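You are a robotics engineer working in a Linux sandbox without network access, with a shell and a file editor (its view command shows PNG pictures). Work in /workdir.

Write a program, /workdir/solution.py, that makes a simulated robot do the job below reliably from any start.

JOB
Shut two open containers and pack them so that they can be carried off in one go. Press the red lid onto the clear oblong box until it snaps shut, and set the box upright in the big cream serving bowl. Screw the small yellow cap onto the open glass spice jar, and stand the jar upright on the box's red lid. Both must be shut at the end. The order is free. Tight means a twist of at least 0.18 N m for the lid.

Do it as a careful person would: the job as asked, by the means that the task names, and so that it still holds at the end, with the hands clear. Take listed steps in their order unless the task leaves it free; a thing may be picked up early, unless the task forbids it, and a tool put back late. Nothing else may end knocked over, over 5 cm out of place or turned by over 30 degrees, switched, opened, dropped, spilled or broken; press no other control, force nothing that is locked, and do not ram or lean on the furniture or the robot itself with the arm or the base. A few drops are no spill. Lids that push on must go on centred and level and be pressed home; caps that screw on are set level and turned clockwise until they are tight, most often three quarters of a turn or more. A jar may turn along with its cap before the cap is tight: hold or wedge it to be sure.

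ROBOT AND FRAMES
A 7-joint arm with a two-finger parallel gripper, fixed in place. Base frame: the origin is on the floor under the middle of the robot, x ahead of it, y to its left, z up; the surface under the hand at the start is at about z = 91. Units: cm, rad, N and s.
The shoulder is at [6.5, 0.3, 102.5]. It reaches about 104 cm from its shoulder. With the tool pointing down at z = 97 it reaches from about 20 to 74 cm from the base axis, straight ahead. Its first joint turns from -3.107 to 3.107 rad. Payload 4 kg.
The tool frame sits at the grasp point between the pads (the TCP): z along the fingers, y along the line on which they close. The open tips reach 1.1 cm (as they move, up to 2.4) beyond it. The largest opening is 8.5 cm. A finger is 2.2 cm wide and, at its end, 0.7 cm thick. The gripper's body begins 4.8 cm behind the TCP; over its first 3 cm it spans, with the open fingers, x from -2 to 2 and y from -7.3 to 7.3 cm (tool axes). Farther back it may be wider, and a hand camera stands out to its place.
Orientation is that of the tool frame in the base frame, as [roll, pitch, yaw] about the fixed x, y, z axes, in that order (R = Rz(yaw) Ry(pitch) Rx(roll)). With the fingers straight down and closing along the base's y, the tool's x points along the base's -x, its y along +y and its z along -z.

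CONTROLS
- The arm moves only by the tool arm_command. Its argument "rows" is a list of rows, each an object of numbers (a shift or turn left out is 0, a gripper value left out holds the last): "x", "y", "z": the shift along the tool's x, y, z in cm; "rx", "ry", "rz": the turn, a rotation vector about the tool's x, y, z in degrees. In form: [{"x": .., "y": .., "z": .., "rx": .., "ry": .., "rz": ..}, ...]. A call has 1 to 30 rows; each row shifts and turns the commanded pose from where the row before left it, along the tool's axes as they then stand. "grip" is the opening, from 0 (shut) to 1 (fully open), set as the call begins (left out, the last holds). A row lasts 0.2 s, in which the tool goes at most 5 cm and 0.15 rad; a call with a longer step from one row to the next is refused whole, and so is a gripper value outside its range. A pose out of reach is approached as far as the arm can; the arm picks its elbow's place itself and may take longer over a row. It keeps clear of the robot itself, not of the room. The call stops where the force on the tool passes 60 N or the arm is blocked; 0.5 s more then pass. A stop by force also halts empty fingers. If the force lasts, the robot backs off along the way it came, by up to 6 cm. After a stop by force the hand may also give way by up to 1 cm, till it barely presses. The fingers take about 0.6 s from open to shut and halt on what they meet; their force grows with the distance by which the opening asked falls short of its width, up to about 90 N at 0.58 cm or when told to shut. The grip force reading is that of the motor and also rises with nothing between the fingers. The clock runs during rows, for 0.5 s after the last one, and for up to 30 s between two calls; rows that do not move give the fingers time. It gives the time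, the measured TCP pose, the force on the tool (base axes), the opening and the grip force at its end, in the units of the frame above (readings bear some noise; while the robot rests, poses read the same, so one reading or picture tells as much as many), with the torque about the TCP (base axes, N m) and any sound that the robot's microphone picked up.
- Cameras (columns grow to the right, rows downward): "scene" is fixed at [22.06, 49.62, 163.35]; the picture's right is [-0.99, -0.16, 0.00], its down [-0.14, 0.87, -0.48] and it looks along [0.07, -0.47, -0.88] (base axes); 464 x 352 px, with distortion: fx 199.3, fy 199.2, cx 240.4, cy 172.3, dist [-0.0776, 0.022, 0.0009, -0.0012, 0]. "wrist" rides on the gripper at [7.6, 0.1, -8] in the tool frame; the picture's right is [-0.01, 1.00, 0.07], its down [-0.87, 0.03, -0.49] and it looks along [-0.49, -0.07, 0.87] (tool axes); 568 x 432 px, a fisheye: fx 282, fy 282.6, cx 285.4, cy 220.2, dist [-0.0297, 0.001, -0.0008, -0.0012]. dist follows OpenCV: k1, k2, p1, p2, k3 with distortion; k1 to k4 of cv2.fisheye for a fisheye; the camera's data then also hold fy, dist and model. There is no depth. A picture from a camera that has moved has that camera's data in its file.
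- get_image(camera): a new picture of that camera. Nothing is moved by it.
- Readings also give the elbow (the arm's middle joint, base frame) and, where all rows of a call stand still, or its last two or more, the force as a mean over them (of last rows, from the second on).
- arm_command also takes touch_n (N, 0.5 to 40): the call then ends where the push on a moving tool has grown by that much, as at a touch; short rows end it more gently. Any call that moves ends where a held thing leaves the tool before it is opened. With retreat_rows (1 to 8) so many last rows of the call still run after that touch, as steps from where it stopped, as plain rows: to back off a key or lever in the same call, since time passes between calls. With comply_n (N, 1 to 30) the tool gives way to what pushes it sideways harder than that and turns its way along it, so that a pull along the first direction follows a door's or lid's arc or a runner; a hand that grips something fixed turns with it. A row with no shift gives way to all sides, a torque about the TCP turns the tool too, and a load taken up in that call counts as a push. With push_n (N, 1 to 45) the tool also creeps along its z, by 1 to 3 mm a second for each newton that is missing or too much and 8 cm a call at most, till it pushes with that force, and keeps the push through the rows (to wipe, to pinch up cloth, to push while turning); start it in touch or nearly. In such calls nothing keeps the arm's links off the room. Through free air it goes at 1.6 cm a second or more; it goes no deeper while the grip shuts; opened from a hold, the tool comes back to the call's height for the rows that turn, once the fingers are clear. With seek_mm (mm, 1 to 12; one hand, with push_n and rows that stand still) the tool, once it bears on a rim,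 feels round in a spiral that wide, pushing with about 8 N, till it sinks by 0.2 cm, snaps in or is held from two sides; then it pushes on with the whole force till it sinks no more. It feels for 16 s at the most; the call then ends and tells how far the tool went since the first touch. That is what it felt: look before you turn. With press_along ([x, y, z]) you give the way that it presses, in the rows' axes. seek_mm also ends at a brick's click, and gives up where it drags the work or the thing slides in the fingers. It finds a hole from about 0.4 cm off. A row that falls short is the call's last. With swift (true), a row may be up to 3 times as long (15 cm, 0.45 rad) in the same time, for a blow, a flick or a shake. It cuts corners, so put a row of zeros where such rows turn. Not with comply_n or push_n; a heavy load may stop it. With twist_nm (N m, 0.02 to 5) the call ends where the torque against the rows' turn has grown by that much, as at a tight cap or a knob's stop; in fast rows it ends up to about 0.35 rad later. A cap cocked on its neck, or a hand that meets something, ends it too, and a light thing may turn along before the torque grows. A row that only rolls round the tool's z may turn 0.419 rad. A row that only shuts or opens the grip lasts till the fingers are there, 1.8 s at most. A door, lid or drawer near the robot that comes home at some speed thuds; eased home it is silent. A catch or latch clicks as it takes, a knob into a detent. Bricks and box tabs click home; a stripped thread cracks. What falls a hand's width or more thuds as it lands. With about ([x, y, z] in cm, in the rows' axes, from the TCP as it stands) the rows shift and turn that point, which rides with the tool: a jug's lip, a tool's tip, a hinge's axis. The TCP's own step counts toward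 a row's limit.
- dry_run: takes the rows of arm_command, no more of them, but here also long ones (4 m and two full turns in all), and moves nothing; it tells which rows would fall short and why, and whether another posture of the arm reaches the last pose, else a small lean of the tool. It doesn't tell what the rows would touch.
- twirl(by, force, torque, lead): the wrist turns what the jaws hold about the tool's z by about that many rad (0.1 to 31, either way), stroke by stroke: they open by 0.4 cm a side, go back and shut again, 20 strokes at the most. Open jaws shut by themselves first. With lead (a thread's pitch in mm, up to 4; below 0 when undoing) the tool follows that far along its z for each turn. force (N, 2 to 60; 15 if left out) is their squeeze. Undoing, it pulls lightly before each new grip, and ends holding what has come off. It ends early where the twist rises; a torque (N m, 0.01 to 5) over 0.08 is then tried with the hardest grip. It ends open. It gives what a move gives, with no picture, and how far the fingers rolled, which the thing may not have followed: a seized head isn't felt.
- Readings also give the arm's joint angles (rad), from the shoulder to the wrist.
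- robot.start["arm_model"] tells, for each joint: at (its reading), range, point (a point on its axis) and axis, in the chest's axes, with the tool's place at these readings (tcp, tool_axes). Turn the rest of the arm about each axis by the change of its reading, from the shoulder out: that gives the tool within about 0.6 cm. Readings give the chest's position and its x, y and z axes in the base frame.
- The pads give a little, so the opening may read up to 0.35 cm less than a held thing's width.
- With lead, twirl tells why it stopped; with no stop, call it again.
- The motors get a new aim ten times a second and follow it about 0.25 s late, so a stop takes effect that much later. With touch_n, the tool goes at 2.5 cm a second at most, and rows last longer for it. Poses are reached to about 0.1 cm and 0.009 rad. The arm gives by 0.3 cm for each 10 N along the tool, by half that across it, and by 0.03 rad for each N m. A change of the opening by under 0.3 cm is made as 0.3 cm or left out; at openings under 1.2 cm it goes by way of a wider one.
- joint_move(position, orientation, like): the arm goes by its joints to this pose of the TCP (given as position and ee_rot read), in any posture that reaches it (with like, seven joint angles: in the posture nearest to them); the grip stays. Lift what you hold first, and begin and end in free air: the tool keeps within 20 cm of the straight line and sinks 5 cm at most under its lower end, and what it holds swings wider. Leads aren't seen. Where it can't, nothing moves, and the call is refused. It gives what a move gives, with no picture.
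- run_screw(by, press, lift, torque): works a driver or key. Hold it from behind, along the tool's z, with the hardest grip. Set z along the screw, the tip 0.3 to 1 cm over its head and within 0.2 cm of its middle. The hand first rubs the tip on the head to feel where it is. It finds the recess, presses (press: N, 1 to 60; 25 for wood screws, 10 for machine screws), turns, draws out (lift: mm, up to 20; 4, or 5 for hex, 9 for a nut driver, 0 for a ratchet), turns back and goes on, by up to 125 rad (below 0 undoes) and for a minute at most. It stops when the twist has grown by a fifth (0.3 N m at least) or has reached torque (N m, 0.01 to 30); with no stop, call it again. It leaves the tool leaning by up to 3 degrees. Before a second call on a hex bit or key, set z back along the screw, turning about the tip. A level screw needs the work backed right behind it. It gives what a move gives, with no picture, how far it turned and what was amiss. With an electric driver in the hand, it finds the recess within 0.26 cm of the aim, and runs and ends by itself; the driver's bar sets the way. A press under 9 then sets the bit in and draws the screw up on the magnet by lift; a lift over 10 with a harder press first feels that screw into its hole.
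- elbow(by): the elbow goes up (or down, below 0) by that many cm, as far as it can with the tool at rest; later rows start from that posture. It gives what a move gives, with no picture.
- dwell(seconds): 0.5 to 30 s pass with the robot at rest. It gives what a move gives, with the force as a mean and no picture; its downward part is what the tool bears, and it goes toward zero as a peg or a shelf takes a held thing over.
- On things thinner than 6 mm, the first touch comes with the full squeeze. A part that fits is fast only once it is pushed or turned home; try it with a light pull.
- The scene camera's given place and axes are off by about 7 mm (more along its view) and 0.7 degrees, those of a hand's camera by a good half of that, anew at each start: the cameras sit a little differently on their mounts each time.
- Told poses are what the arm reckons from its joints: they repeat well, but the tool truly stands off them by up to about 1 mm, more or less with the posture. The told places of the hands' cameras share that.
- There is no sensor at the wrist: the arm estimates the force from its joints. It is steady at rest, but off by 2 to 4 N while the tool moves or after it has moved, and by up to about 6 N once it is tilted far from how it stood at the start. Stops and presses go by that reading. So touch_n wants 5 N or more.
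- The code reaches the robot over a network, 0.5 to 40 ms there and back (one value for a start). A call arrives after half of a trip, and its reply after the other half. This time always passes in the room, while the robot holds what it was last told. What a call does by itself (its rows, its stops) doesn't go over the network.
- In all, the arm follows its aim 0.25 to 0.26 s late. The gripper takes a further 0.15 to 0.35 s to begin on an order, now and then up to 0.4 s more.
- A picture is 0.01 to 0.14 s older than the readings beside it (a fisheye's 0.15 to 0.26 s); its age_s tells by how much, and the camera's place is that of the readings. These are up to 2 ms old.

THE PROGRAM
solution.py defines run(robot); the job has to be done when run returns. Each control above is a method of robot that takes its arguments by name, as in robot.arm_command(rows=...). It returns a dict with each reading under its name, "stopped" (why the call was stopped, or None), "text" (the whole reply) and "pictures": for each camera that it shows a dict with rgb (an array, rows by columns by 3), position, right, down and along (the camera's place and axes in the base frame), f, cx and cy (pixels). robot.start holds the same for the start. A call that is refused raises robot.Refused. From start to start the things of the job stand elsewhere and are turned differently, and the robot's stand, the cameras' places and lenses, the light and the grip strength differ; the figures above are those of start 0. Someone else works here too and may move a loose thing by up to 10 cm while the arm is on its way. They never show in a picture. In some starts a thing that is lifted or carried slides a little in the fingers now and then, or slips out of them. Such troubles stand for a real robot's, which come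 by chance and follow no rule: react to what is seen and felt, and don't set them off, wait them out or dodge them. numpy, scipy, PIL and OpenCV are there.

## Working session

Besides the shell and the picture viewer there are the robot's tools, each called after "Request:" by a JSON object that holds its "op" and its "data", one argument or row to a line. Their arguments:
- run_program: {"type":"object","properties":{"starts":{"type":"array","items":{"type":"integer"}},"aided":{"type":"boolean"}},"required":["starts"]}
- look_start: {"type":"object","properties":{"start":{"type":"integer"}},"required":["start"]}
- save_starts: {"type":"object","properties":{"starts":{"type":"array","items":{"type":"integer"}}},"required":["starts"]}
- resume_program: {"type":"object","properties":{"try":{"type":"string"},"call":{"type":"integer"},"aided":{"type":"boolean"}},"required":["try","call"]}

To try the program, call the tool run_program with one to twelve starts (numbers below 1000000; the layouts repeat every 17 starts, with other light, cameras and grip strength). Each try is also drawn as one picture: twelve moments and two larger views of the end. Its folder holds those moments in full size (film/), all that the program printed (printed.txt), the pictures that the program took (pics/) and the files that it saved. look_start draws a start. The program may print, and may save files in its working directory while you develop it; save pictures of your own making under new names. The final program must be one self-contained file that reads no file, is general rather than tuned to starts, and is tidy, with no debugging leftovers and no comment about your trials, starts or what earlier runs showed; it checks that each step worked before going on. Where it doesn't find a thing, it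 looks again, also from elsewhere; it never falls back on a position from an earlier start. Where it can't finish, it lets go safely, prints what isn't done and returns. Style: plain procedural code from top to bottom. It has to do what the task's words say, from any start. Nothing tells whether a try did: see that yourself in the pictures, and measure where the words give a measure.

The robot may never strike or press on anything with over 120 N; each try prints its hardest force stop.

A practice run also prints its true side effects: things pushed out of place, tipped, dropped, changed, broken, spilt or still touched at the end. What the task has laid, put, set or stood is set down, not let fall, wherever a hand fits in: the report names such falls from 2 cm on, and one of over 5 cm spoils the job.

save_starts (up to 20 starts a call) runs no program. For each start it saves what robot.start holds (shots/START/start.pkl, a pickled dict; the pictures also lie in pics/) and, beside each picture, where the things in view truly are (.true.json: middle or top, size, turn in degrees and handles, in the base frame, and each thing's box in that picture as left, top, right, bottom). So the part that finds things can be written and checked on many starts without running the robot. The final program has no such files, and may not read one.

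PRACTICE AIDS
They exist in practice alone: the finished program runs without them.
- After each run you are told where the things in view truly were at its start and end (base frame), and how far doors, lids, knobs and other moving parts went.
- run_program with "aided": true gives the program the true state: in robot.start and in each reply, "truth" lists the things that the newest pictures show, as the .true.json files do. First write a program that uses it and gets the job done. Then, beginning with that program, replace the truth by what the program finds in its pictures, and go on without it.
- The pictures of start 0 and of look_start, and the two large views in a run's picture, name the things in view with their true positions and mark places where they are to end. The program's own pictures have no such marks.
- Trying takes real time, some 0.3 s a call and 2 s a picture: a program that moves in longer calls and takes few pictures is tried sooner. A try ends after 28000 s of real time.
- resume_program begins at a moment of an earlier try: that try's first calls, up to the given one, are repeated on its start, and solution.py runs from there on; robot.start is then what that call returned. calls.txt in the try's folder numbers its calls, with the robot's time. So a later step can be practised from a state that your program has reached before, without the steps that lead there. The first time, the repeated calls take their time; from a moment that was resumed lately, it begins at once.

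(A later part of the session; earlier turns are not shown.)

```bash
cd /workdir && wc -l src/*
```

```text
  148 src/1_head.py
  312 src/2_vision.py
  200 src/3_motion.py
  174 src/4_look.py
  256 src/5_job.py
  184 src/6_jar.py
   79 src/7_box.py
   89 src/9_run.py
 1442 total
```

```bash
cd /workdir && cat src/1_head.py src/3_motion.py src/9_run.py
```

```text
"""Shut the food box and the spice jar, then stack bowl, box and jar.

Lengths are in cm and angles in degrees.
A thing's pose is [x, y, z of its top, yaw, roll, pitch, extra half length, extra half width].
A hand pose is the pair (TCP, tool axes). A hold is a hand pose in the held thing's own axes,
with the opening to come with and the width to be gripped.
Once shut, the box goes by its lid and the jar by its cap, which are easier to see.
"""
from collections import namedtuple
from itertools import groupby, product

import cv2
import numpy as np
from scipy.optimize import differential_evolution, least_squares
from scipy.spatial.transform import Rotation
from scipy.stats import theilslopes

UP = np.array([0.0, 0.0, 1.0])
SHOULDER = np.array([6.5, 0.3, 102.5])
UPPER_ARM, FOREARM, HAND = 42.1, 31.4, 31.0
FULL_OPENING = 8.5

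# Outlines as half length, half width and corner radius; heights of the tops over the counter.
SHAPE = {"lid": (8.42, 4.86, 2.95), "box": (7.85, 4.22, 2.35), "cap": (1.85, 1.85, 1.85),
         "jar": (1.6, 1.6, 1.6), "bowl": (12.4, 12.4, 12.4)}
HEIGHT = {"lid": 2.68, "box": 6.05, "cap": 1.8, "jar": 10.0, "bowl": 9.9}
SHUT_BOX, SHUT_JAR = 6.76, 10.35
BOX_IN_BOWL = 2.35          # how high over the counter the bowl's wall bears the box
SKIRT, TAB = 1.68, 1.0      # depth of the lid's skirt, and of its two end tabs below that
RIM, RECESS = 1.2, 0.37     # width of the lid's raised rim, and depth of the flat inside it
FLOOR = 0.35                # height of the box's floor
FLANGE = 0.45               # how far the box's bright flange lies under its top
SPICE = 3.0                 # how far under the jar's lip the spice shows
TIPPED = 15                 # a thing that leans more than this has fallen over
TALLEST = 19                # clutter is mapped up to this height

Hold = namedtuple("Hold", "place axes opening width")

arm = {}       # the newest readings, and what the hand holds
things = {}    # each thing's pose
tall = {}      # each thing's present height from foot to top
world = {}     # the counter's height and edge, the clutter on it, and the camera's mount


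class Trouble(Exception):
    """A step did not work."""


# ---------------------------------------------------------------- geometry

def turned(axis, angle):
    return Rotation.from_rotvec(np.asarray(axis, float) * np.radians(angle)).as_matrix()


def heading(angle):
    return np.array([np.cos(np.radians(angle)), np.sin(np.radians(angle)), 0.0])


def bearing(vector):
    return np.degrees(np.arctan2(vector[1], vector[0]))


def wrap(angle, period=360.0):
    return (angle + period / 2) % period - period / 2


def apart(a, b):
    """The level distance between places."""
    return np.linalg.norm(a[..., :2] - b[..., :2], axis=-1)


def upright(place, top, yaw=0.0):
    return np.r_[place[:2], top, yaw, 0, 0, 0, 0]


def axes_of(pose):
    return Rotation.from_euler("xyz", [pose[4], pose[5], pose[3]], degrees=True).as_matrix()


def pose_from(top, axes):
    roll, pitch, yaw = Rotation.from_matrix(axes).as_euler("xyz", degrees=True)
    return np.r_[top, yaw, roll, pitch, 0, 0]


def tilt_of(pose):
    return np.degrees(np.arccos(min(axes_of(pose)[2, 2], 1.0)))


def pointing(yaw, lean=0.0):
    """Tool axes with the camera towards yaw and the fingers down, or leaning that way."""
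    return turned(UP, yaw) @ turned((0, 1, 0), -lean) @ np.diag([1.0, -1.0, -1.0])


def hand_on(pose, hold, lift=0.0):
    """Where the hand is when it has this hold on a thing at this pose."""
    axes = axes_of(pose)
    return pose[:3] + axes @ hold.place + lift * UP, axes @ hold.axes


def hold_of(pose):
    """The hold that the hand, as it stands, has on a thing at this pose."""
    axes = axes_of(pose)
    return arm["hold"]._replace(place=(arm["tcp"] - pose[:3]) @ axes, axes=axes.T @ arm["tool"])


def held_pose(tcp, tool):
    """Where the held thing is when the hand is here."""
    axes = tool @ arm["hold"].axes.T
    return pose_from(tcp - axes @ arm["hold"].place, axes)


def tip_reach(width):
    """How far the finger tips stand beyond the TCP at this opening."""
    return np.sqrt(5.75 ** 2 - (width / 2 - 0.55) ** 2) - 3.38


def ring(kind, count=72):
    """Evenly spaced points and outward normals of a thing's outline, in its own axes."""
    a, b, r = SHAPE[kind]
    angle = np.radians(np.arange(0.25, 361, 0.5))
    normal = np.c_[np.cos(angle), np.sin(angle)]
    dense = np.sign(normal) * [a - r, b - r] + r * normal
    run = np.r_[0, np.cumsum(np.linalg.norm(np.diff(dense, axis=0), axis=1))]
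    at = np.linspace(0, run[720], count, endpoint=False)
    x, y, nx, ny = (np.interp(at, run, column) for column in np.c_[dense, normal].T)
    return np.c_[x, y, 0 * x], np.c_[nx, ny, 0 * x]


def shell(kind, pose):
    """Points all over a thing's outer wall."""
    points, normals = ring(kind, 12 if kind in ("cap", "jar") else 48)
    flare = {"bowl": 0.1, "lid": 0.1, "jar": 0.55}.get(kind, 0.3)
    taper = {"bowl": 7.0, "box": 1.2, "lid": 0.2 * tall[kind]}.get(kind, 0.0)
    rings = [points + (flare - taper * share ** 3) * normals - share * tall[kind] * UP
             for share in np.linspace(0, 1, 6)]
    return pose[:3] + np.vstack(rings) @ axes_of(pose).T


def outside_of(kind, pose, points):
    """How far points lie outside a thing's outline, seen along its axis."""
    a, b, r = SHAPE[kind]
    over = np.abs((points - pose[:3]) @ axes_of(pose))[..., :2] - [a - r, b - r]
    return np.linalg.norm(np.maximum(over, 0), axis=-1) + np.minimum(over.max(-1), 0) - r


def from_edge(points):
    """How far points lie behind the counter's front edge."""
    return points[..., 0] - np.polyval(world["edge"], points[..., 1])


# ---------------------------------------------------------------- reach and room

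def posture(tcp, tool):
    """The arm's stretch, the wrist's bend and the hand's roll at this hand pose, with the elbow up."""
    wrist = tcp - HAND * tool[:, 2] - SHOULDER
    stretch = np.linalg.norm(wrist)
    kink = np.arccos(np.clip((stretch ** 2 + FOREARM ** 2 - UPPER_ARM ** 2) / (2 * FOREARM * stretch), -1, 1))
    forearm = turned(heading(bearing(wrist) + 90), np.degrees(kink)) @ wrist / stretch @ tool
    return stretch, np.degrees(np.arccos(forearm[2])), bearing(forearm)


def strain(tcp, tool):
    """0 where the arm reaches with ease, 1 near its limits, and growing fast beyond them."""
    stretch, bend, roll = posture(tcp, tool)
    return max((stretch - 68) / 4, (bend - 105) / 8, (25 - bend) / 10, (abs(roll) - 110) / 40, 0) ** 4


def obstacles(*without):
    return np.vstack([world["clutter"]] + [shell(k, pose) for k, pose in things.items() if k not in without])


def hand_boxes(width):
    """The low and high corners of boxes round the fingers, their links, the housing with the camera, and the wrist."""
    half = width / 2
    low = np.array([(-1.1, -half - 1.4, -2), (-2, -max(half + 3.3, 5), -7.5), (-5.7, -4.2, -17), (-4.5, -4.5, -30)])
    return low, np.c_[(1.1, 2, 10.3, 4.5), -low[:, 1], (tip_reach(width), tip_reach(width) - 3.2, -7.5, -17)]


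def room(tcp, tool, width, points):
    """How far the hand stays from these points."""
    local = ((points[apart(points, tcp) < 30] - tcp) @ tool)[:, None]
    return np.linalg.norm(local - np.clip(local, *hand_boxes(width)), axis=2).min(initial=9.0)


def scraping(tcp, tool, width):
    """What speaks against the fingers and the rest of the hand being this low over the counter."""
    low, high = hand_boxes(width)
    fingers, *rest = tcp[2] + np.minimum(low * tool[2], high * tool[2]).sum(1) - world["counter"]
    return 20 * max(0.4 - fingers, 0) + crowding(2 * min(rest) - 1)


def room_for(kind, pose, points):
    """How far a thing at this pose stays from these points."""
    beyond = np.abs((points - pose[:3]) @ axes_of(pose)[:, 2] + tall[kind] / 2) - tall[kind] / 2
    return np.hypot(np.maximum(outside_of(kind, pose, points) - 0.4, 0), 1.5 * np.maximum(beyond, 0)).min(initial=9.0)


def crowding(gap):
    return max(3.0 - gap, 0) ** 3 / 4


def crowded(tcp, tool, points):
    """What speaks against the hand and its load being here, among these points."""
    cost = crowding(room(tcp, tool, arm["width"], points))
    if arm["held"]:
        load = held_pose(tcp, tool)
        cost += crowding(room_for(arm["held"], load, points)) + 0.1 * max(5 - from_edge(load), 0)
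    return cost


def clear_of(hold):
    """How far the hand has to be drawn back for its fingers to be clear of the thing."""
    return min((tip_reach(0) - hold.place[2] + 1.0) / max(-hold.axes[2, 2], 0.1), 7.5)


def mishaps_near(tcp, tool):
    """How often a step has gone wrong with the hand about here."""
    return sum(apart(tcp, place) < 10 and np.trace(tool.T @ axes) > 2.6 for place, axes in world["mishaps"])


def awkwardness(pose, hold, points, lift):
    """What speaks against coming down from this height to this hold on a thing."""
    tcp, tool = hand_on(pose, hold)
    places = tcp, tcp + lift * UP, tcp - clear_of(hold) * tool[:, 2]
    cost = max(strain(place, tool) + crowding(room(place, tool, hold.opening, points)) for place in places)
    return cost + scraping(tcp, tool, hold.opening) + 10 * tool[2, 1] ** 2 + 1.5 * mishaps_near(tcp, tool)


def within_reach(tcp, tool):
    """The hand pose drawn in towards the robot, and leaned out from it, as far as need be."""
    angle = bearing(tcp - SHOULDER)
    while posture(tcp, tool)[0] > 71.5 and apart(tcp, SHOULDER) > 20:
        tcp = tcp - 0.25 * heading(angle)
    return tcp, turned(heading(angle - 90), 0.6 * max(posture(tcp, tool)[1] - 112, 0)) @ tool


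def swing(start, goal, step, bow=0.0):
    """Hand poses that ease from start to goal round the robot, without winding the wrist past its stop."""
    ends = np.array([(bearing(tcp - SHOULDER), apart(tcp, SHOULDER), tcp[2]) for tcp, _ in (start, goal)])
    yaws = [end[0] + wrap(bearing(tool[:, 1]) + 90 - end[0]) for end, (_, tool) in zip(ends, (start, goal))]
    spin = yaws[1] - yaws[0]
    rest = Rotation.from_matrix(start[1].T @ turned(UP, -spin) @ goal[1]).as_rotvec(degrees=True)
    length = 1.15 * np.linalg.norm(goal[0] - start[0]) + 2 * abs(bow)
    count = int(max(length / step, (abs(spin) + np.linalg.norm(rest)) / 6.3)) + 1
    even = np.arange(1, count + 1) / count
    poses = []
    for share in 0.5 * even + 0.25 * (1 - np.cos(np.pi * even)):
        angle, radius, height = ends[0] + share * (ends[1] - ends[0])
        place = SHOULDER + (radius + bow * np.sin(np.pi * share)) * heading(angle)
        poses.append((np.r_[place[:2], height], turned(UP, share * spin) @ start[1] @ turned(rest, share)))
    return poses


def route(goal):
    """A low way to the goal that keeps the hand and its load clear, and the load over the counter."""
    start, held = (arm["tcp"], arm["tool"]), arm["held"]
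    points, step = obstacles(held), 2.0 if held else 3.2
    lowest = min(start[0][2], goal[0][2])
    lifts = np.arange(0 if held == "jar" else 1.5, max(world["counter"] + TALLEST + 12 - lowest, 2), 1.5)
    best, least = None, np.inf
    for cost, lift, bow in sorted((0.2 * lift + 0.1 * abs(bow), lift, bow) for lift in lifts for bow in (0, -5, -10, 5)):
        if cost >= least:
            break
        first, last = (within_reach(np.r_[tcp[:2], max(tcp[2], lowest + lift)], tool) for tcp, tool in (start, goal))
        poses = swing(start, first, step) + swing(first, last, step, bow) + swing(last, goal, step)
        for tcp, tool in poses:
            stretch, bend, _ = posture(tcp, tool)
            cost += crowded(tcp, tool, points) + 5 * max(stretch - 72, 0) + max(bend - 116, 0)
            if cost >= least:
                break
        if cost < least:
            best, least = poses, cost
    return best


# ---------------------------------------------------------------- moving

def read(reply):
    arm.update(tcp=np.array(reply["position"], float), tool=Rotation.from_euler("xyz", reply["ee_rot"]).as_matrix(),
               width=min(reply["width"], FULL_OPENING), push=reply["wrist_force"][2],
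               roll=np.degrees(reply["joint angles"][6]))
    world["snapped"] |= "snap" in str(reply.get("heard"))
    dev_reply(reply) #D
    return reply


def follow(robot, poses, **options):
    """Move through hand poses, one row each. Tells whether a touch that was asked for ended the move."""
    rows, tcp, tool = [], arm["tcp"], arm["tool"]
    for next_tcp, next_tool in poses:
        turn = Rotation.from_matrix(tool.T @ next_tool).as_rotvec(degrees=True)
        rows.append(dict(zip(("x", "y", "z", "rx", "ry", "rz"), np.r_[(next_tcp - tcp) @ tool, turn].tolist())))
        tcp, tool = next_tcp, next_tool
    for first in range(0, len(rows), 30):
        stopped = read(robot.arm_command(rows=rows[first:first + 30], **options))["stopped"]
        if stopped and "touch_n" in options and "asked" in stopped:
            return True
        if stopped:
            raise Trouble(stopped)
    return False


def glide(robot, tcp, tool=None, step=1.0, **options):
    """Move in a straight line."""
    turn = np.zeros(3) if tool is None else Rotation.from_matrix(arm["tool"].T @ tool).as_rotvec(degrees=True)
    count = int(max(np.linalg.norm(tcp - arm["tcp"]) / step, np.linalg.norm(turn) / min(8 * step, 8))) + 1
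    return follow(robot, [(arm["tcp"] + share * (tcp - arm["tcp"]), arm["tool"] @ turned(turn, share))
                          for share in np.arange(1, count + 1) / count], **options)


def settle(robot, tcp, tool, within):
    """Move to a hand pose nearby and correct what the joints' friction leaves of the way."""
    glide(robot, tcp, tool, 0.5)
    for _ in range(20):
        if np.all(np.abs(tcp - arm["tcp"]) <= within):
            break
        if arm["push"] > 12:
            raise Trouble("something is in the hand's way")
        glide(robot, arm["tcp"] + 0.8 * (tcp - arm["tcp"]))


def travel(robot, tcp, tool):
    for _ in range(2):
        follow(robot, route((tcp, tool)) + [(tcp, tool)])
        if np.linalg.norm(tcp - arm["tcp"]) < 1 and np.trace(tool.T @ arm["tool"]) > 2.995:
            return
    raise Trouble("the arm fell short of its aim")


def rise(robot, height, step=1.0):
    glide(robot, *within_reach(arm["tcp"] + height * UP, arm["tool"]), step)


def feel(robot, way, step=0.06, force=5):
    """Go this way slowly till something bears the hand, and tell whether it did."""
    return glide(robot, arm["tcp"] + way, step=step, touch_n=force)


def ease_off(robot):
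    """Take back a push, so that the hand does not plunge when it lets go."""
    for _ in range(8):
        if arm["push"] < 5:
            break
        read(robot.arm_command(rows=[{"z": -0.035 * arm["push"]}] * 2))


def set_opening(robot, width):
    read(robot.arm_command(rows=[{}], grip=float(np.clip(width / FULL_OPENING, 0, 1))))


# ---------------------------------------------------------------- packing

def level_box(robot, top):
    """The box swivels in the round bowl: press the high side of its rim down."""
    points, normals = ring("lid")
    axes = axes_of(things["lid"])
    spokes = (points - RIM / 2 * normals) @ axes.T
    place = things["lid"][:3] + spokes[np.argmax(spokes[:, 2] / np.linalg.norm(spokes, axis=1))]
    tool = fingertip(place, "lid")
    set_opening(robot, 0)
    travel(robot, place - tip_reach(0) * tool[:, 2] + HOVER * UP, tool)
    feel(robot, (top - place[2] - HOVER) * UP, 0.15, 15)
    rise(robot, HOVER)


def stow_box(robot):
    top = world["counter"] + BOX_IN_BOWL + SHUT_BOX
    if apart(locate(robot, "bowl"), locate(robot, "lid")) > 2.5:
        hold, things["lid"], goal = choose("lid", upright(things["bowl"], top))[1:]
        pinch_rim(robot, hold)
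        see_hold(carry_over(robot, "bowl", lambda: upright(things["bowl"], top + 3.0, goal[3])))
        settle(robot, *hand_on(upright(things["bowl"], top + 1.7, goal[3]), arm["hold"]), 0.1)
        feel(robot, -1.5 * UP, 0.15, 10)
        dev_state("down") #D
        release(robot)
        locate(robot, "lid")
    for _ in range(3):
        if tilt_of(things["lid"]) > 3:
            print("CHECK level", tilt_of(things["lid"])) #D
            level_box(robot, top)
            locate(robot, "lid")
    if abs(things["lid"][2] - top) > 1 or tilt_of(things["lid"]) > 7:
        raise Trouble("the box does not stand upright in the bowl")


def jar_stowed(robot):
    jar, lid = locate(robot, "cap"), things["lid"]
    return apart(jar, lid) < 2 and tilt_of(jar) < TIPPED and jar[2] > lid[2] + SHUT_JAR - 2


def stow_jar(robot):
    if jar_stowed(robot):
        return
    if tilt_of(things["cap"]) > TIPPED or apart(things["cap"], things["bowl"]) < SHAPE["bowl"][0]:
        find_cap(robot)
        stow_box(robot)
    top = things["lid"][2] - RECESS + SHUT_JAR
    hold, things["cap"], goal = choose("cap", upright(things["lid"], top), "lid")[1:]
    reach_round(robot, "cap", hold)
    close_on(robot, "cap", hold)
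    carry_over(robot, "lid", lambda: upright(things["lid"], top + 3.0, goal[3]))
    lower(robot, upright(things["lid"], top, goal[3]))
    release(robot)
    if not jar_stowed(robot):
        raise Trouble("the jar does not stand on the lid")


STEPS = ((take_stock, "find the things"), (feel_counter, "feel the counter's height"),
         (lay_cap, "set the cap on the jar"), (screw_down, "screw the cap down"), (tighten, "tighten the cap"),
         (shut_box, "shut the box"), (stow_box, "set the box in the bowl"), (stow_jar, "stand the jar on the box"))


def succeeds(robot, step):
    try:
        step(robot)
        return True
    except (Trouble, robot.Refused) as trouble:
        print("TROUBLE", step.__name__, trouble); dev_state("trouble") #D
        return False


def run(robot):
    arm.update(held=None)
    tall.update(HEIGHT)
    world.update(counter=91.0, mount=np.zeros(6), clutter=np.zeros((0, 3)), mishaps=[], snapped=False, tight=False)
    read(robot.start)
    steps, failures = list(STEPS), 0
    while steps and failures < 6:
        if succeeds(robot, steps[0][0]):
            steps, failures = steps[1:], 0
        else:
            failures += 1
            if not any(succeeds(robot, let_go) for _ in range(3)):
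                break
    succeeds(robot, unwind)
    undone = [name for step, name in STEPS if (step, name) in steps or step is tighten and not world["tight"]]
    print("Not done: " + ", ".join(undone) if undone else "Done.")
```

```bash
cd /workdir && cat src/4_look.py src/5_job.py
```

```text
# ---------------------------------------------------------------- looking

AREA = ((35, -62), (86, 55))
# The hand's bearing and distance from the shoulder, its lean and its turn for each picture of the counter.
SURVEY = ((36, 44, 17, 0), (12, 44, 17, 0), (-12, 44, 17, 0), (-36, 44, 17, 0), (-36, 58, 17, -65),
          (-8, 58, 17, -65), (-24, 68, 30, 0), (-2, 68, 30, 0), (-4, 58, 17, 65), (26, 58, 17, 65))
SLACK = {"lid": (2, 2, 2, 10, 5, 5, 0.2, 0.2), "box": (1, 1, 0, 5, 0, 0, 0.2, 0.2), "cap": (2, 2, 0, 0, 0, 0, 0.1, 0.1),
         "jar": (0.5, 0.5, 0, 0, 0, 0, 0, 0), "bowl": (2, 2, 1, 0, 0, 0, 0.4, 0.4)}
LEAST_SCORE = {"lid": 0.15, "box": 0.4, "cap": 0.3, "jar": 0.28, "bowl": 0.55}
LEAST_SHARE = {"lid": 0.75, "box": 0.5, "cap": 0.4, "jar": 0.4, "bowl": 0.6}


def snap(robot):
    load = shell(arm["held"], held_pose(arm["tcp"], arm["tool"])) if arm["held"] else None
    picture = robot.get_image(camera="wrist")["pictures"]["wrist"]
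    dev_picture(picture, load) #D
    return make_view(picture, arm["tcp"], arm["tool"], arm["width"], load)


def leaning(angle, lean, turn):
    return pointing(angle, lean) @ turned(UP, -turn)


def unwind(robot):
    """Bring the arm high over the counter into a posture with the elbow up and the wrist in mid range."""
    rise(robot, max(world["counter"] + 30 - arm["tcp"][2], 0), 3.0)
    angle = bearing(arm["tcp"] - SHOULDER)
    place = np.r_[(SHOULDER + 42 * heading(angle))[:2], world["counter"] + 30]
    read(robot.joint_move(position=place.tolist(), like=[float(np.radians(angle)), 0.3, 0, 1.3, 0, 1.5, 0],
                          orientation=Rotation.from_matrix(pointing(angle, 15)).as_euler("xyz").tolist()))


def survey(robot, shift=0):
    """Pictures of the whole counter."""
    unwind(robot)
    views = []
    for angle, radius, lean, turn in SURVEY:
        place = SHOULDER + radius * heading(angle + shift)
        travel(robot, np.r_[place[:2], world["counter"] + 28], leaning(angle + shift, lean, turn))
        views.append(snap(robot))
    return views


def look_at(robot, kind, turn):
    """A picture from close above a thing, aimed past whatever the hand holds."""
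    target, points = things[kind][:3] - tall[kind] / 2 * axes_of(things[kind])[:, 2], obstacles(arm["held"])
    angle, lowest = bearing(target - SHOULDER), max(world["counter"] + 22.5, things[kind][2] + 11 + SHAPE[kind][0] / 2)
    eye, sight = np.array([8.0, 0.0, -8.0]), np.array([-0.42 if kind == "jar" else -0.16, 0.0, 1.0])
    if arm["held"]:
        lowest += tall[arm["held"]]
        sight[:2] = 0, -0.11 * ((held_pose(arm["tcp"], arm["tool"])[:3] - arm["tcp"]) @ arm["tool"])[1]
    options = []
    for height, lean in product(lowest + np.arange(0, 12, 2), range(0, 60, 3)):
        tool = leaning(angle, lean, turn)
        tcp = target - tool @ (eye + sight * (target[2] - height - tool[2] @ eye) / (tool[2] @ sight))
        options.append((0.05 * height + 0.02 * lean + strain(tcp, tool) + crowded(tcp, tool, points), tcp, tool))
    travel(robot, *min(options, key=lambda option: option[0])[1:])
    return snap(robot)


def taken_places(kind):
    """Places where a pale or brown thing can't be, as another thing stands there."""
    return [(things["bowl"], SHAPE["bowl"][0])] if kind in ("box", "jar") else []


def refine(kind, pose, views):
    """The thing's exact pose near this rough one, or None if its outline isn't there."""
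    spans = (1.5, 0.9, 0.5, 0.3) if kind == "lid" else (0.7, 0.5, 0.3)
    found, _, share = fit({kind: pose}, {kind: SLACK[kind]}, views, spans)
    dev_pose("refine share %.2f" % share[kind], kind, found[kind]) #D
    return found[kind] if share[kind] > LEAST_SHARE[kind] else None


def seek(kind, views, low, high, ruled_out=()):
    """The best match for a thing between two corners, at any height at which it may have come to rest."""
    heights = {"lid": (2.7, 5, 7, 9.5, 12), "cap": (1.8, 4, 6, 8, 10.4, 13, 16, 19)}.get(kind, [HEIGHT[kind]])
    skip = taken_places(kind) + list(ruled_out)
    return max((search(kind, views, low, high, world["counter"] + height, skip) for height in heights),
               key=lambda match: match[1])


def spot(kind, views):
    """The thing's pose if the pictures show it anywhere near where it is expected, or None."""
    guess = things[kind]
    pose, score = seek(kind, views, guess[:2] - 14, guess[:2] + 14)
    print("   spot", kind, round(score, 2)) #D
    if score < LEAST_SCORE[kind]:
        return None
    if kind in ("lid", "cap"):
        (level, level_gain), (pose, gain) = (fit_tumbled(kind, pose, views, most_tilt) for most_tilt in (1, 92))
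        if max(gain, level_gain) <= 0:
            return None
        if tilt_of(pose) < 5 or gain < (1.08 if kind == "cap" else 1.01) * level_gain:
            pose = upright(level, guess[2] if abs(level[2] - guess[2]) < 1 else level[2], level[3])
        elif tilt_of(pose) > TIPPED:
            return pose
    return refine(kind, pose, views)


def locate(robot, kind):
    """Look closely at a thing from two sides. Where it isn't found, survey the counter anew."""
    ruled_out, overview = [], []
    for attempt in range(5):
        turn = (70 if arm["roll"] > 0 else -70) * (1 - 0.08 * attempt)
        guess, pose = things[kind], spot(kind, [look_at(robot, kind, turn), look_at(robot, kind, -turn)])
        if pose is None:
            print("TROUBLE lost sight of", kind, DEV["truth"].get(kind)) #D
            if attempt > 1: raise SystemExit #D
            overview = survey(robot, 6 * (-1) ** attempt)
            things[kind] = seek(kind, overview, *AREA, ruled_out)[0]
            ruled_out.append((things[kind], 5))
        else:
            things[kind] = pose if tilt_of(pose) > 2.5 else upright(pose, pose[2], pose[3])
            if tilt_of(pose) > 5: print("CHECK tilted", kind, pose[:3], round(tilt_of(pose)), DEV["truth"].get(kind)) #D
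        if overview:
            map_counter(overview)
        if pose is not None and apart(pose, guess) < 4:
            return things[kind]
    raise Trouble(f"the {kind} is nowhere to be seen")


def still_there(kind, view):
    """Whether the thing is where it was last seen, as far as this picture can tell."""
    known = things[kind]
    if np.linalg.norm(np.linspace(view["eye"], known[:3], 20)[:-3, None] - obstacles(kind, arm["held"]), axis=2).min() < 1.5:
        print("CHECK hidden", kind) #D
        return True
    if kind == "jar":
        there = search(kind, [view], known[:2] - 0.6, known[:2] + 0.7, known[2])[1] > LEAST_SCORE[kind]
    else:
        pose = refine(kind, known, [view])
        there = pose is not None and apart(pose, known) < 0.6 and abs(wrap(pose[3] - known[3])) < 2.5
    if there != dev_unmoved(kind) and DEV["truth"] or not there: print("CHECK", there, kind, "truly unmoved" if dev_unmoved(kind) else "truly moved") #D
    return there


def look_round(robot, *kinds):
    """Make sure that these things have not been moved into the way."""
    for kind in kinds:
        if not still_there(kind, look_at(robot, kind, 0)):
            locate(robot, kind)


def take_stock(robot):
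    """Find the things, the counter and the clutter, and how the camera sits on the hand."""
    for shift in (0, 6, -6):
        views = survey(robot, shift)
        rough = {kind: search(kind, views, *AREA, world["counter"] + HEIGHT[kind])[0] for kind in ("lid", "cap", "bowl")}
        slack = {kind: (2, 2, 2, SLACK[kind][3], 0, 0, *SLACK[kind][6:]) for kind in rough}
        found, mount, share = fit(rough, slack, views, (1.5, 0.9, 0.5, 0.3), (0.4, 0.4, 0.4, 0.5, 0.5, 0.5))
        if share["lid"] > 0.7:
            things.update(found)
            world.update(mount=mount, counter=found["lid"][2] - HEIGHT["lid"])
            for kind in ("box", "jar"):
                things[kind] = search(kind, views, *AREA, world["counter"] + HEIGHT[kind], taken_places(kind))[0]
            map_counter(views)
            set_counter(world["counter"])
            for kind in things: dev_pose("survey", kind, things[kind]) #D
            for kind in ("jar", "box"):
                locate(robot, kind)
            return
    raise Trouble("the lid is nowhere to be seen")


def set_counter(height):
    """Take over a better measure of the counter's height."""
    change = height - world["counter"]
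    world["counter"] = height
    world["mount"][2] -= change
    world["clutter"][:, 2] += change
    for kind, pose in things.items():
        pose[2] = height + tall[kind]


# ---------------------------------------------------------------- taking and putting

HOVER = 2.0      # from this height things are lowered slowly
SKIM = 1.0       # the open jar is carried this low, so that it can't fall over and spill
SQUEEZE = 0.2    # by this much the opening falls short of a carried thing's width


def by_cap(lean=0.0, depth=0.9, camera=1):
    """A hold on the cap, this far under its top, with the camera over the leaning hand or under it."""
    tool = pointing(90 - 90 * camera, camera * lean)
    return Hold(-depth * UP - 1.65 * tool[:, 2], tool, 6.0, 3.85)


def by_body(lean=0.0):
    """A hold on the glass jar, with its top clear of the gripper's links."""
    tool = pointing(0, lean)
    return Hold(-(3.1 + lean / 50) * UP - 0.8 * (lean / 90) ** 2 * tool[:, 2], tool, 7.5, 4.25)


BY_CAP = by_cap()


def holds_on(kind):
    """The holds by which a thing can be carried, each with what speaks against it."""
    if kind == "lid":
        across, height = RIM / 2 - SHAPE["lid"][1], tip_reach(0) - RECESS + 0.06
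        return [(0.3 * abs(along), Hold(np.array([along, across, height]), pointing(yaw), 2.5, RIM))
                for along in (0, -2, 2) for yaw in (0, 180)]
    if kind == "box":
        walls = (((0, -4.1, -0.3), 0), ((7.7, 0, -0.3), 90))
        return [(0.01 * (lean + yaw), Hold(np.array(place), pointing(yaw + turn, lean), 3.0, 0.6))
                for place, yaw in walls for turn in (0, 180) for lean in (0, 15, 30)]
    if tall[kind] == HEIGHT["cap"]:
        return [(0.04 * abs(lean), by_cap(lean, 0.9 - 0.011 * abs(lean))) for lean in (0, -18, 18, 50)]
    holds = [(0.01 * abs(lean - 30), by_body(lean)) for lean in range(15, 91, 15)]
    return holds + [(2.0, by_cap(lean)) for lean in (0, 30, 60, 90) if kind == "cap"]


def handiest(pose, every, hold, points, lift=HOVER):
    """Of a thing's like-looking turns, the one that suits this hold best, with what speaks against it."""
    options = []
    for turn in range(0, 360, every):
        alike = pose_from(pose[:3], axes_of(pose) @ turned(UP, turn))
        roll = posture(*hand_on(alike, hold))[2]
        options.append((awkwardness(alike, hold, points, lift) + 0.002 * abs(roll), alike))
    return min(options, key=lambda option: option[0])


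def choose(kind, goal, support=None):
    """What speaks against the best hold by which to bring a thing to its goal, that hold, and both poses turned to suit."""
    every, options = 180 if kind in ("lid", "box") else 15, []
    for cost, hold in holds_on(kind):
        taking, start = handiest(things[kind], every, hold, obstacles(kind))
        putting, end = handiest(goal, every if support else 15, hold, obstacles(kind, support), 2 * HOVER)
        options.append((cost + taking + putting, hold, start, end))
    print("   choose", kind, [round(float(o[0]), 1) for o in options]) #D
    return min(options, key=lambda option: option[0])


def close_on(robot, kind, hold):
    """Grip firmly enough to carry the thing, but not with all force."""
    if kind != "lid":
        set_opening(robot, 0)
        if abs(arm["width"] - hold.width) > 0.35:
            raise Trouble(f"the fingers missed the {kind}")
        hold = hold._replace(width=arm["width"])
        set_opening(robot, hold.width + 0.4)
    set_opening(robot, hold.width - SQUEEZE)
    arm.update(held=kind, hold=hold, taken_from=things[kind].copy())
    print("   gripped", kind, hold.width, arm["width"], DEV["reply"]["grasp_force"]) #D
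    check_hold()


def gripping():
    return arm["width"] > arm["hold"].width - 0.6 * SQUEEZE


def check_hold():
    if not gripping():
        raise Trouble(f"the {arm['held']} slipped out of the fingers")


def fingertip(place, *without):
    """Tool axes, as near to upright as the arm reaches, with which to press on a place."""
    above, options = upright(place, place[2] + tip_reach(0), bearing(arm["tool"][:, 0])), []
    for lean in (0, 6, 12, 20):
        hold = Hold(np.zeros(3), pointing(0, lean), 0.0, 0.0)
        cost, pose = handiest(above, 15, hold, obstacles(*without))
        options.append((cost + 0.1 * lean, hand_on(pose, hold)[1]))
    return min(options, key=lambda option: option[0])[1]


def touch_top(robot, kind, tool=None):
    """Touch the middle of the lid or the cap with shut fingers, and tell its height over the counter."""
    pose, normal = things[kind], axes_of(things[kind])[:, 2]
    tool = fingertip(pose, kind, "box") if tool is None else tool
    tcp = pose[:3] - tip_reach(0) * tool[:, 2] + (1.1 * abs(normal @ tool[:, 0]) - RECESS * (kind == "lid")) * normal
    set_opening(robot, 0)
    travel(robot, tcp + (HOVER + RECESS) * normal, tool)
    if kind == "lid" and not still_there(kind, snap(robot)):
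        raise Trouble("the lid has moved")
    settle(robot, tcp + 1.2 * normal, tool, 0.15)
    if not feel(robot, -2.6 * normal):
        raise Trouble(f"the {kind} was not felt")
    pose[:3] += normal * (normal @ (arm["tcp"] - tcp))
    dev_state("touch %s %.2f" % (kind, pose[2] - world["counter"])) #D
    return pose[2] - world["counter"]


def pinch_rim(robot, hold):
    """Take the lid by its raised rim. The rim is so low that its height is felt first."""
    touch_top(robot, "lid", hand_on(things["lid"], hold)[1])
    tcp, tool = hand_on(things["lid"], hold)
    glide(robot, arm["tcp"] - 1.2 * tool[:, 2])
    set_opening(robot, hold.opening)
    settle(robot, tcp - tool[:, 2], tool, 0.1)
    settle(robot, tcp, tool, (0.12, 0.12, 0.03))
    close_on(robot, "lid", hold)


def reach_round(robot, kind, hold):
    """Come down on a thing with open fingers."""
    set_opening(robot, hold.opening)
    tcp, tool = hand_on(things[kind], hold)
    travel(robot, tcp - clear_of(hold) * tool[:, 2], tool)
    if tilt_of(things[kind]) < TIPPED and not still_there(kind, snap(robot)):
        raise Trouble(f"the {kind} has moved")
    if glide(robot, tcp, tool, 0.45, touch_n=10):
        raise Trouble(f"the hand met something on its way to the {kind}")
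    settle(robot, tcp, tool, 0.1)


def release(robot):
    """Open the fingers and draw them back."""
    ease_off(robot)
    pose = held_pose(arm["tcp"], arm["tool"])
    things[arm["held"]], arm["held"] = upright(pose, pose[2], pose[3]), None
    set_opening(robot, arm["hold"].opening)
    glide(robot, *within_reach(arm["tcp"] - clear_of(arm["hold"]) * arm["tool"][:, 2], arm["tool"]))
    dev_state("released") #D


def see_hold(view):
    """Measure how the lid or the cap has slid and swung in the fingers."""
    kind, hold = arm["held"], arm["hold"]
    view = dict(view, open=open_sight(view, arm["tcp"], arm["width"], None))
    pose = held_pose(arm["tcp"], arm["tool"])
    slack = (1, 1, 0.3, 1, 3, 3, 0, 0) if kind == "lid" else (0.2, 0.2, 1, 0, 1, 1, 0, 0)
    found, _, share = fit({kind: pose}, {kind: slack}, [view], (1.5, 0.9, 0.5, 0.3))
    dev_pose("in hand share %.2f" % share[kind], kind, found[kind]); dev_pose("   expected", kind, pose) #D
    if share[kind] < 0.5:
        raise Trouble(f"the {kind} does not sit right in the fingers")
    found[kind][3] = pose[3]
    seen = hold_of(found[kind])
    if kind == "lid":
        arm["hold"] = seen._replace(place=np.r_[seen.place[0], hold.place[1:]])
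    else:
        arm["hold"] = hold._replace(place=np.r_[hold.place[:2], seen.place[2]])


def carry(robot, pose, lift=0.0):
    if np.linalg.norm(arm["tcp"] - hand_on(arm["taken_from"], arm["hold"])[0]) < 0.5:
        rise(robot, SKIM, 0.4)
    travel(robot, *hand_on(pose, arm["hold"], lift))
    check_hold()


def carry_over(robot, kind, pose_over):
    """Carry the held thing to its pose over another, following that one if it has been moved meanwhile."""
    for _ in range(3):
        carry(robot, pose_over())
        view = snap(robot)
        if still_there(kind, view):
            return view
        yaw = things[kind][3]
        pose = locate(robot, kind)
        things[kind] = upright(pose, pose[2], yaw + wrap(pose[3] - yaw, 180))
    raise Trouble(f"the {kind} keeps moving")


def lower(robot, goal):
    """Lower the held thing over its goal till it stands."""
    tcp, tool = hand_on(goal, arm["hold"])
    settle(robot, *within_reach(np.r_[tcp[:2], arm["tcp"][2]], tool), 0.1)
    if not feel(robot, tcp - 2.2 * UP - arm["tcp"], 0.15, 10):
        raise Trouble(f"nothing bears the {arm['held']}")
    dev_state("down") #D
    check_hold()


def put_down(robot, goal):
    kind = arm["held"]
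    if tilt_of(held_pose(arm["tcp"], arm["tool"])) > TIPPED:
        rise(robot, max(hand_on(goal, arm["hold"], HOVER)[0][2] - arm["tcp"][2], HOVER))
    carry(robot, goal, SKIM if kind == "jar" else HOVER)
    lower(robot, goal)
    release(robot)
    things[kind] = goal


def let_go(robot):
    """After trouble, put back what is still held, or note where it fell, and draw the hand clear."""
    read(robot.dwell(seconds=1))
    world["mishaps"].append((arm["tcp"], arm["tool"]))
    ease_off(robot)
    kind = arm["held"]
    if kind and gripping():
        rise(robot, HOVER, 0.4)
        put_down(robot, handiest(handy_place(kind, arm["taken_from"]), 15, arm["hold"], obstacles(kind))[1])
        return
    if kind:
        pose = held_pose(arm["tcp"], arm["tool"])
        things[kind], arm["held"] = upright(pose, world["counter"] + tall[kind], pose[3]), None
    set_opening(robot, arm["width"] + 1.5)
    glide(robot, *within_reach(arm["tcp"] - 3 * arm["tool"][:, 2], arm["tool"]), 0.5)


def handy_place(kind, near):
    """The thing's pose at a near place that is in easy reach and away from the edge and from other things."""
    places, points = world["bare"][::3], obstacles(kind)
    in_the_way = points[:, 2] > world["counter"] + tall[kind] + 1
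    if kind == "jar":
        in_the_way |= apart(points, things["cap"]) < 3
    needed = SHAPE[kind][0] + np.where(in_the_way, 9, 5)
    lacks = [[(needed - apart(points, place)).max() for place in places],
             apart(places, SHOULDER) - 57, SHAPE[kind][0] + 5 - from_edge(places)]
    place = places[np.argmin((np.maximum(lacks, 0) ** 2).sum(0) / 2 + 0.25 * apart(places, near))]
    return upright(place, world["counter"] + tall[kind], near[3])


def bring(robot, kind, goals):
    """Carry a thing to the easiest of these poses, each given with what speaks against it."""
    options = [(cost, *choose(kind, goal)) for cost, goal in goals]
    hold, things[kind], goal = min(options, key=lambda option: option[0] + option[1])[2:]
    reach_round(robot, kind, hold)
    close_on(robot, kind, hold)
    put_down(robot, goal)


def make_handy(robot, kind):
    bring(robot, kind, [(0, handy_place(kind, things[kind]))])
    locate(robot, kind)


def feel_counter(robot):
    """Learn the counter's exact height by touching the lid that stands on it."""
    locate(robot, "lid")
    for _ in range(4):
        error = touch_top(robot, "lid") - HEIGHT["lid"]
        rise(robot, HOVER)
        set_counter(world["counter"] + error)
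        if abs(error) < 0.12:
            return
    raise Trouble("no two measures of the lid's height agree")
```

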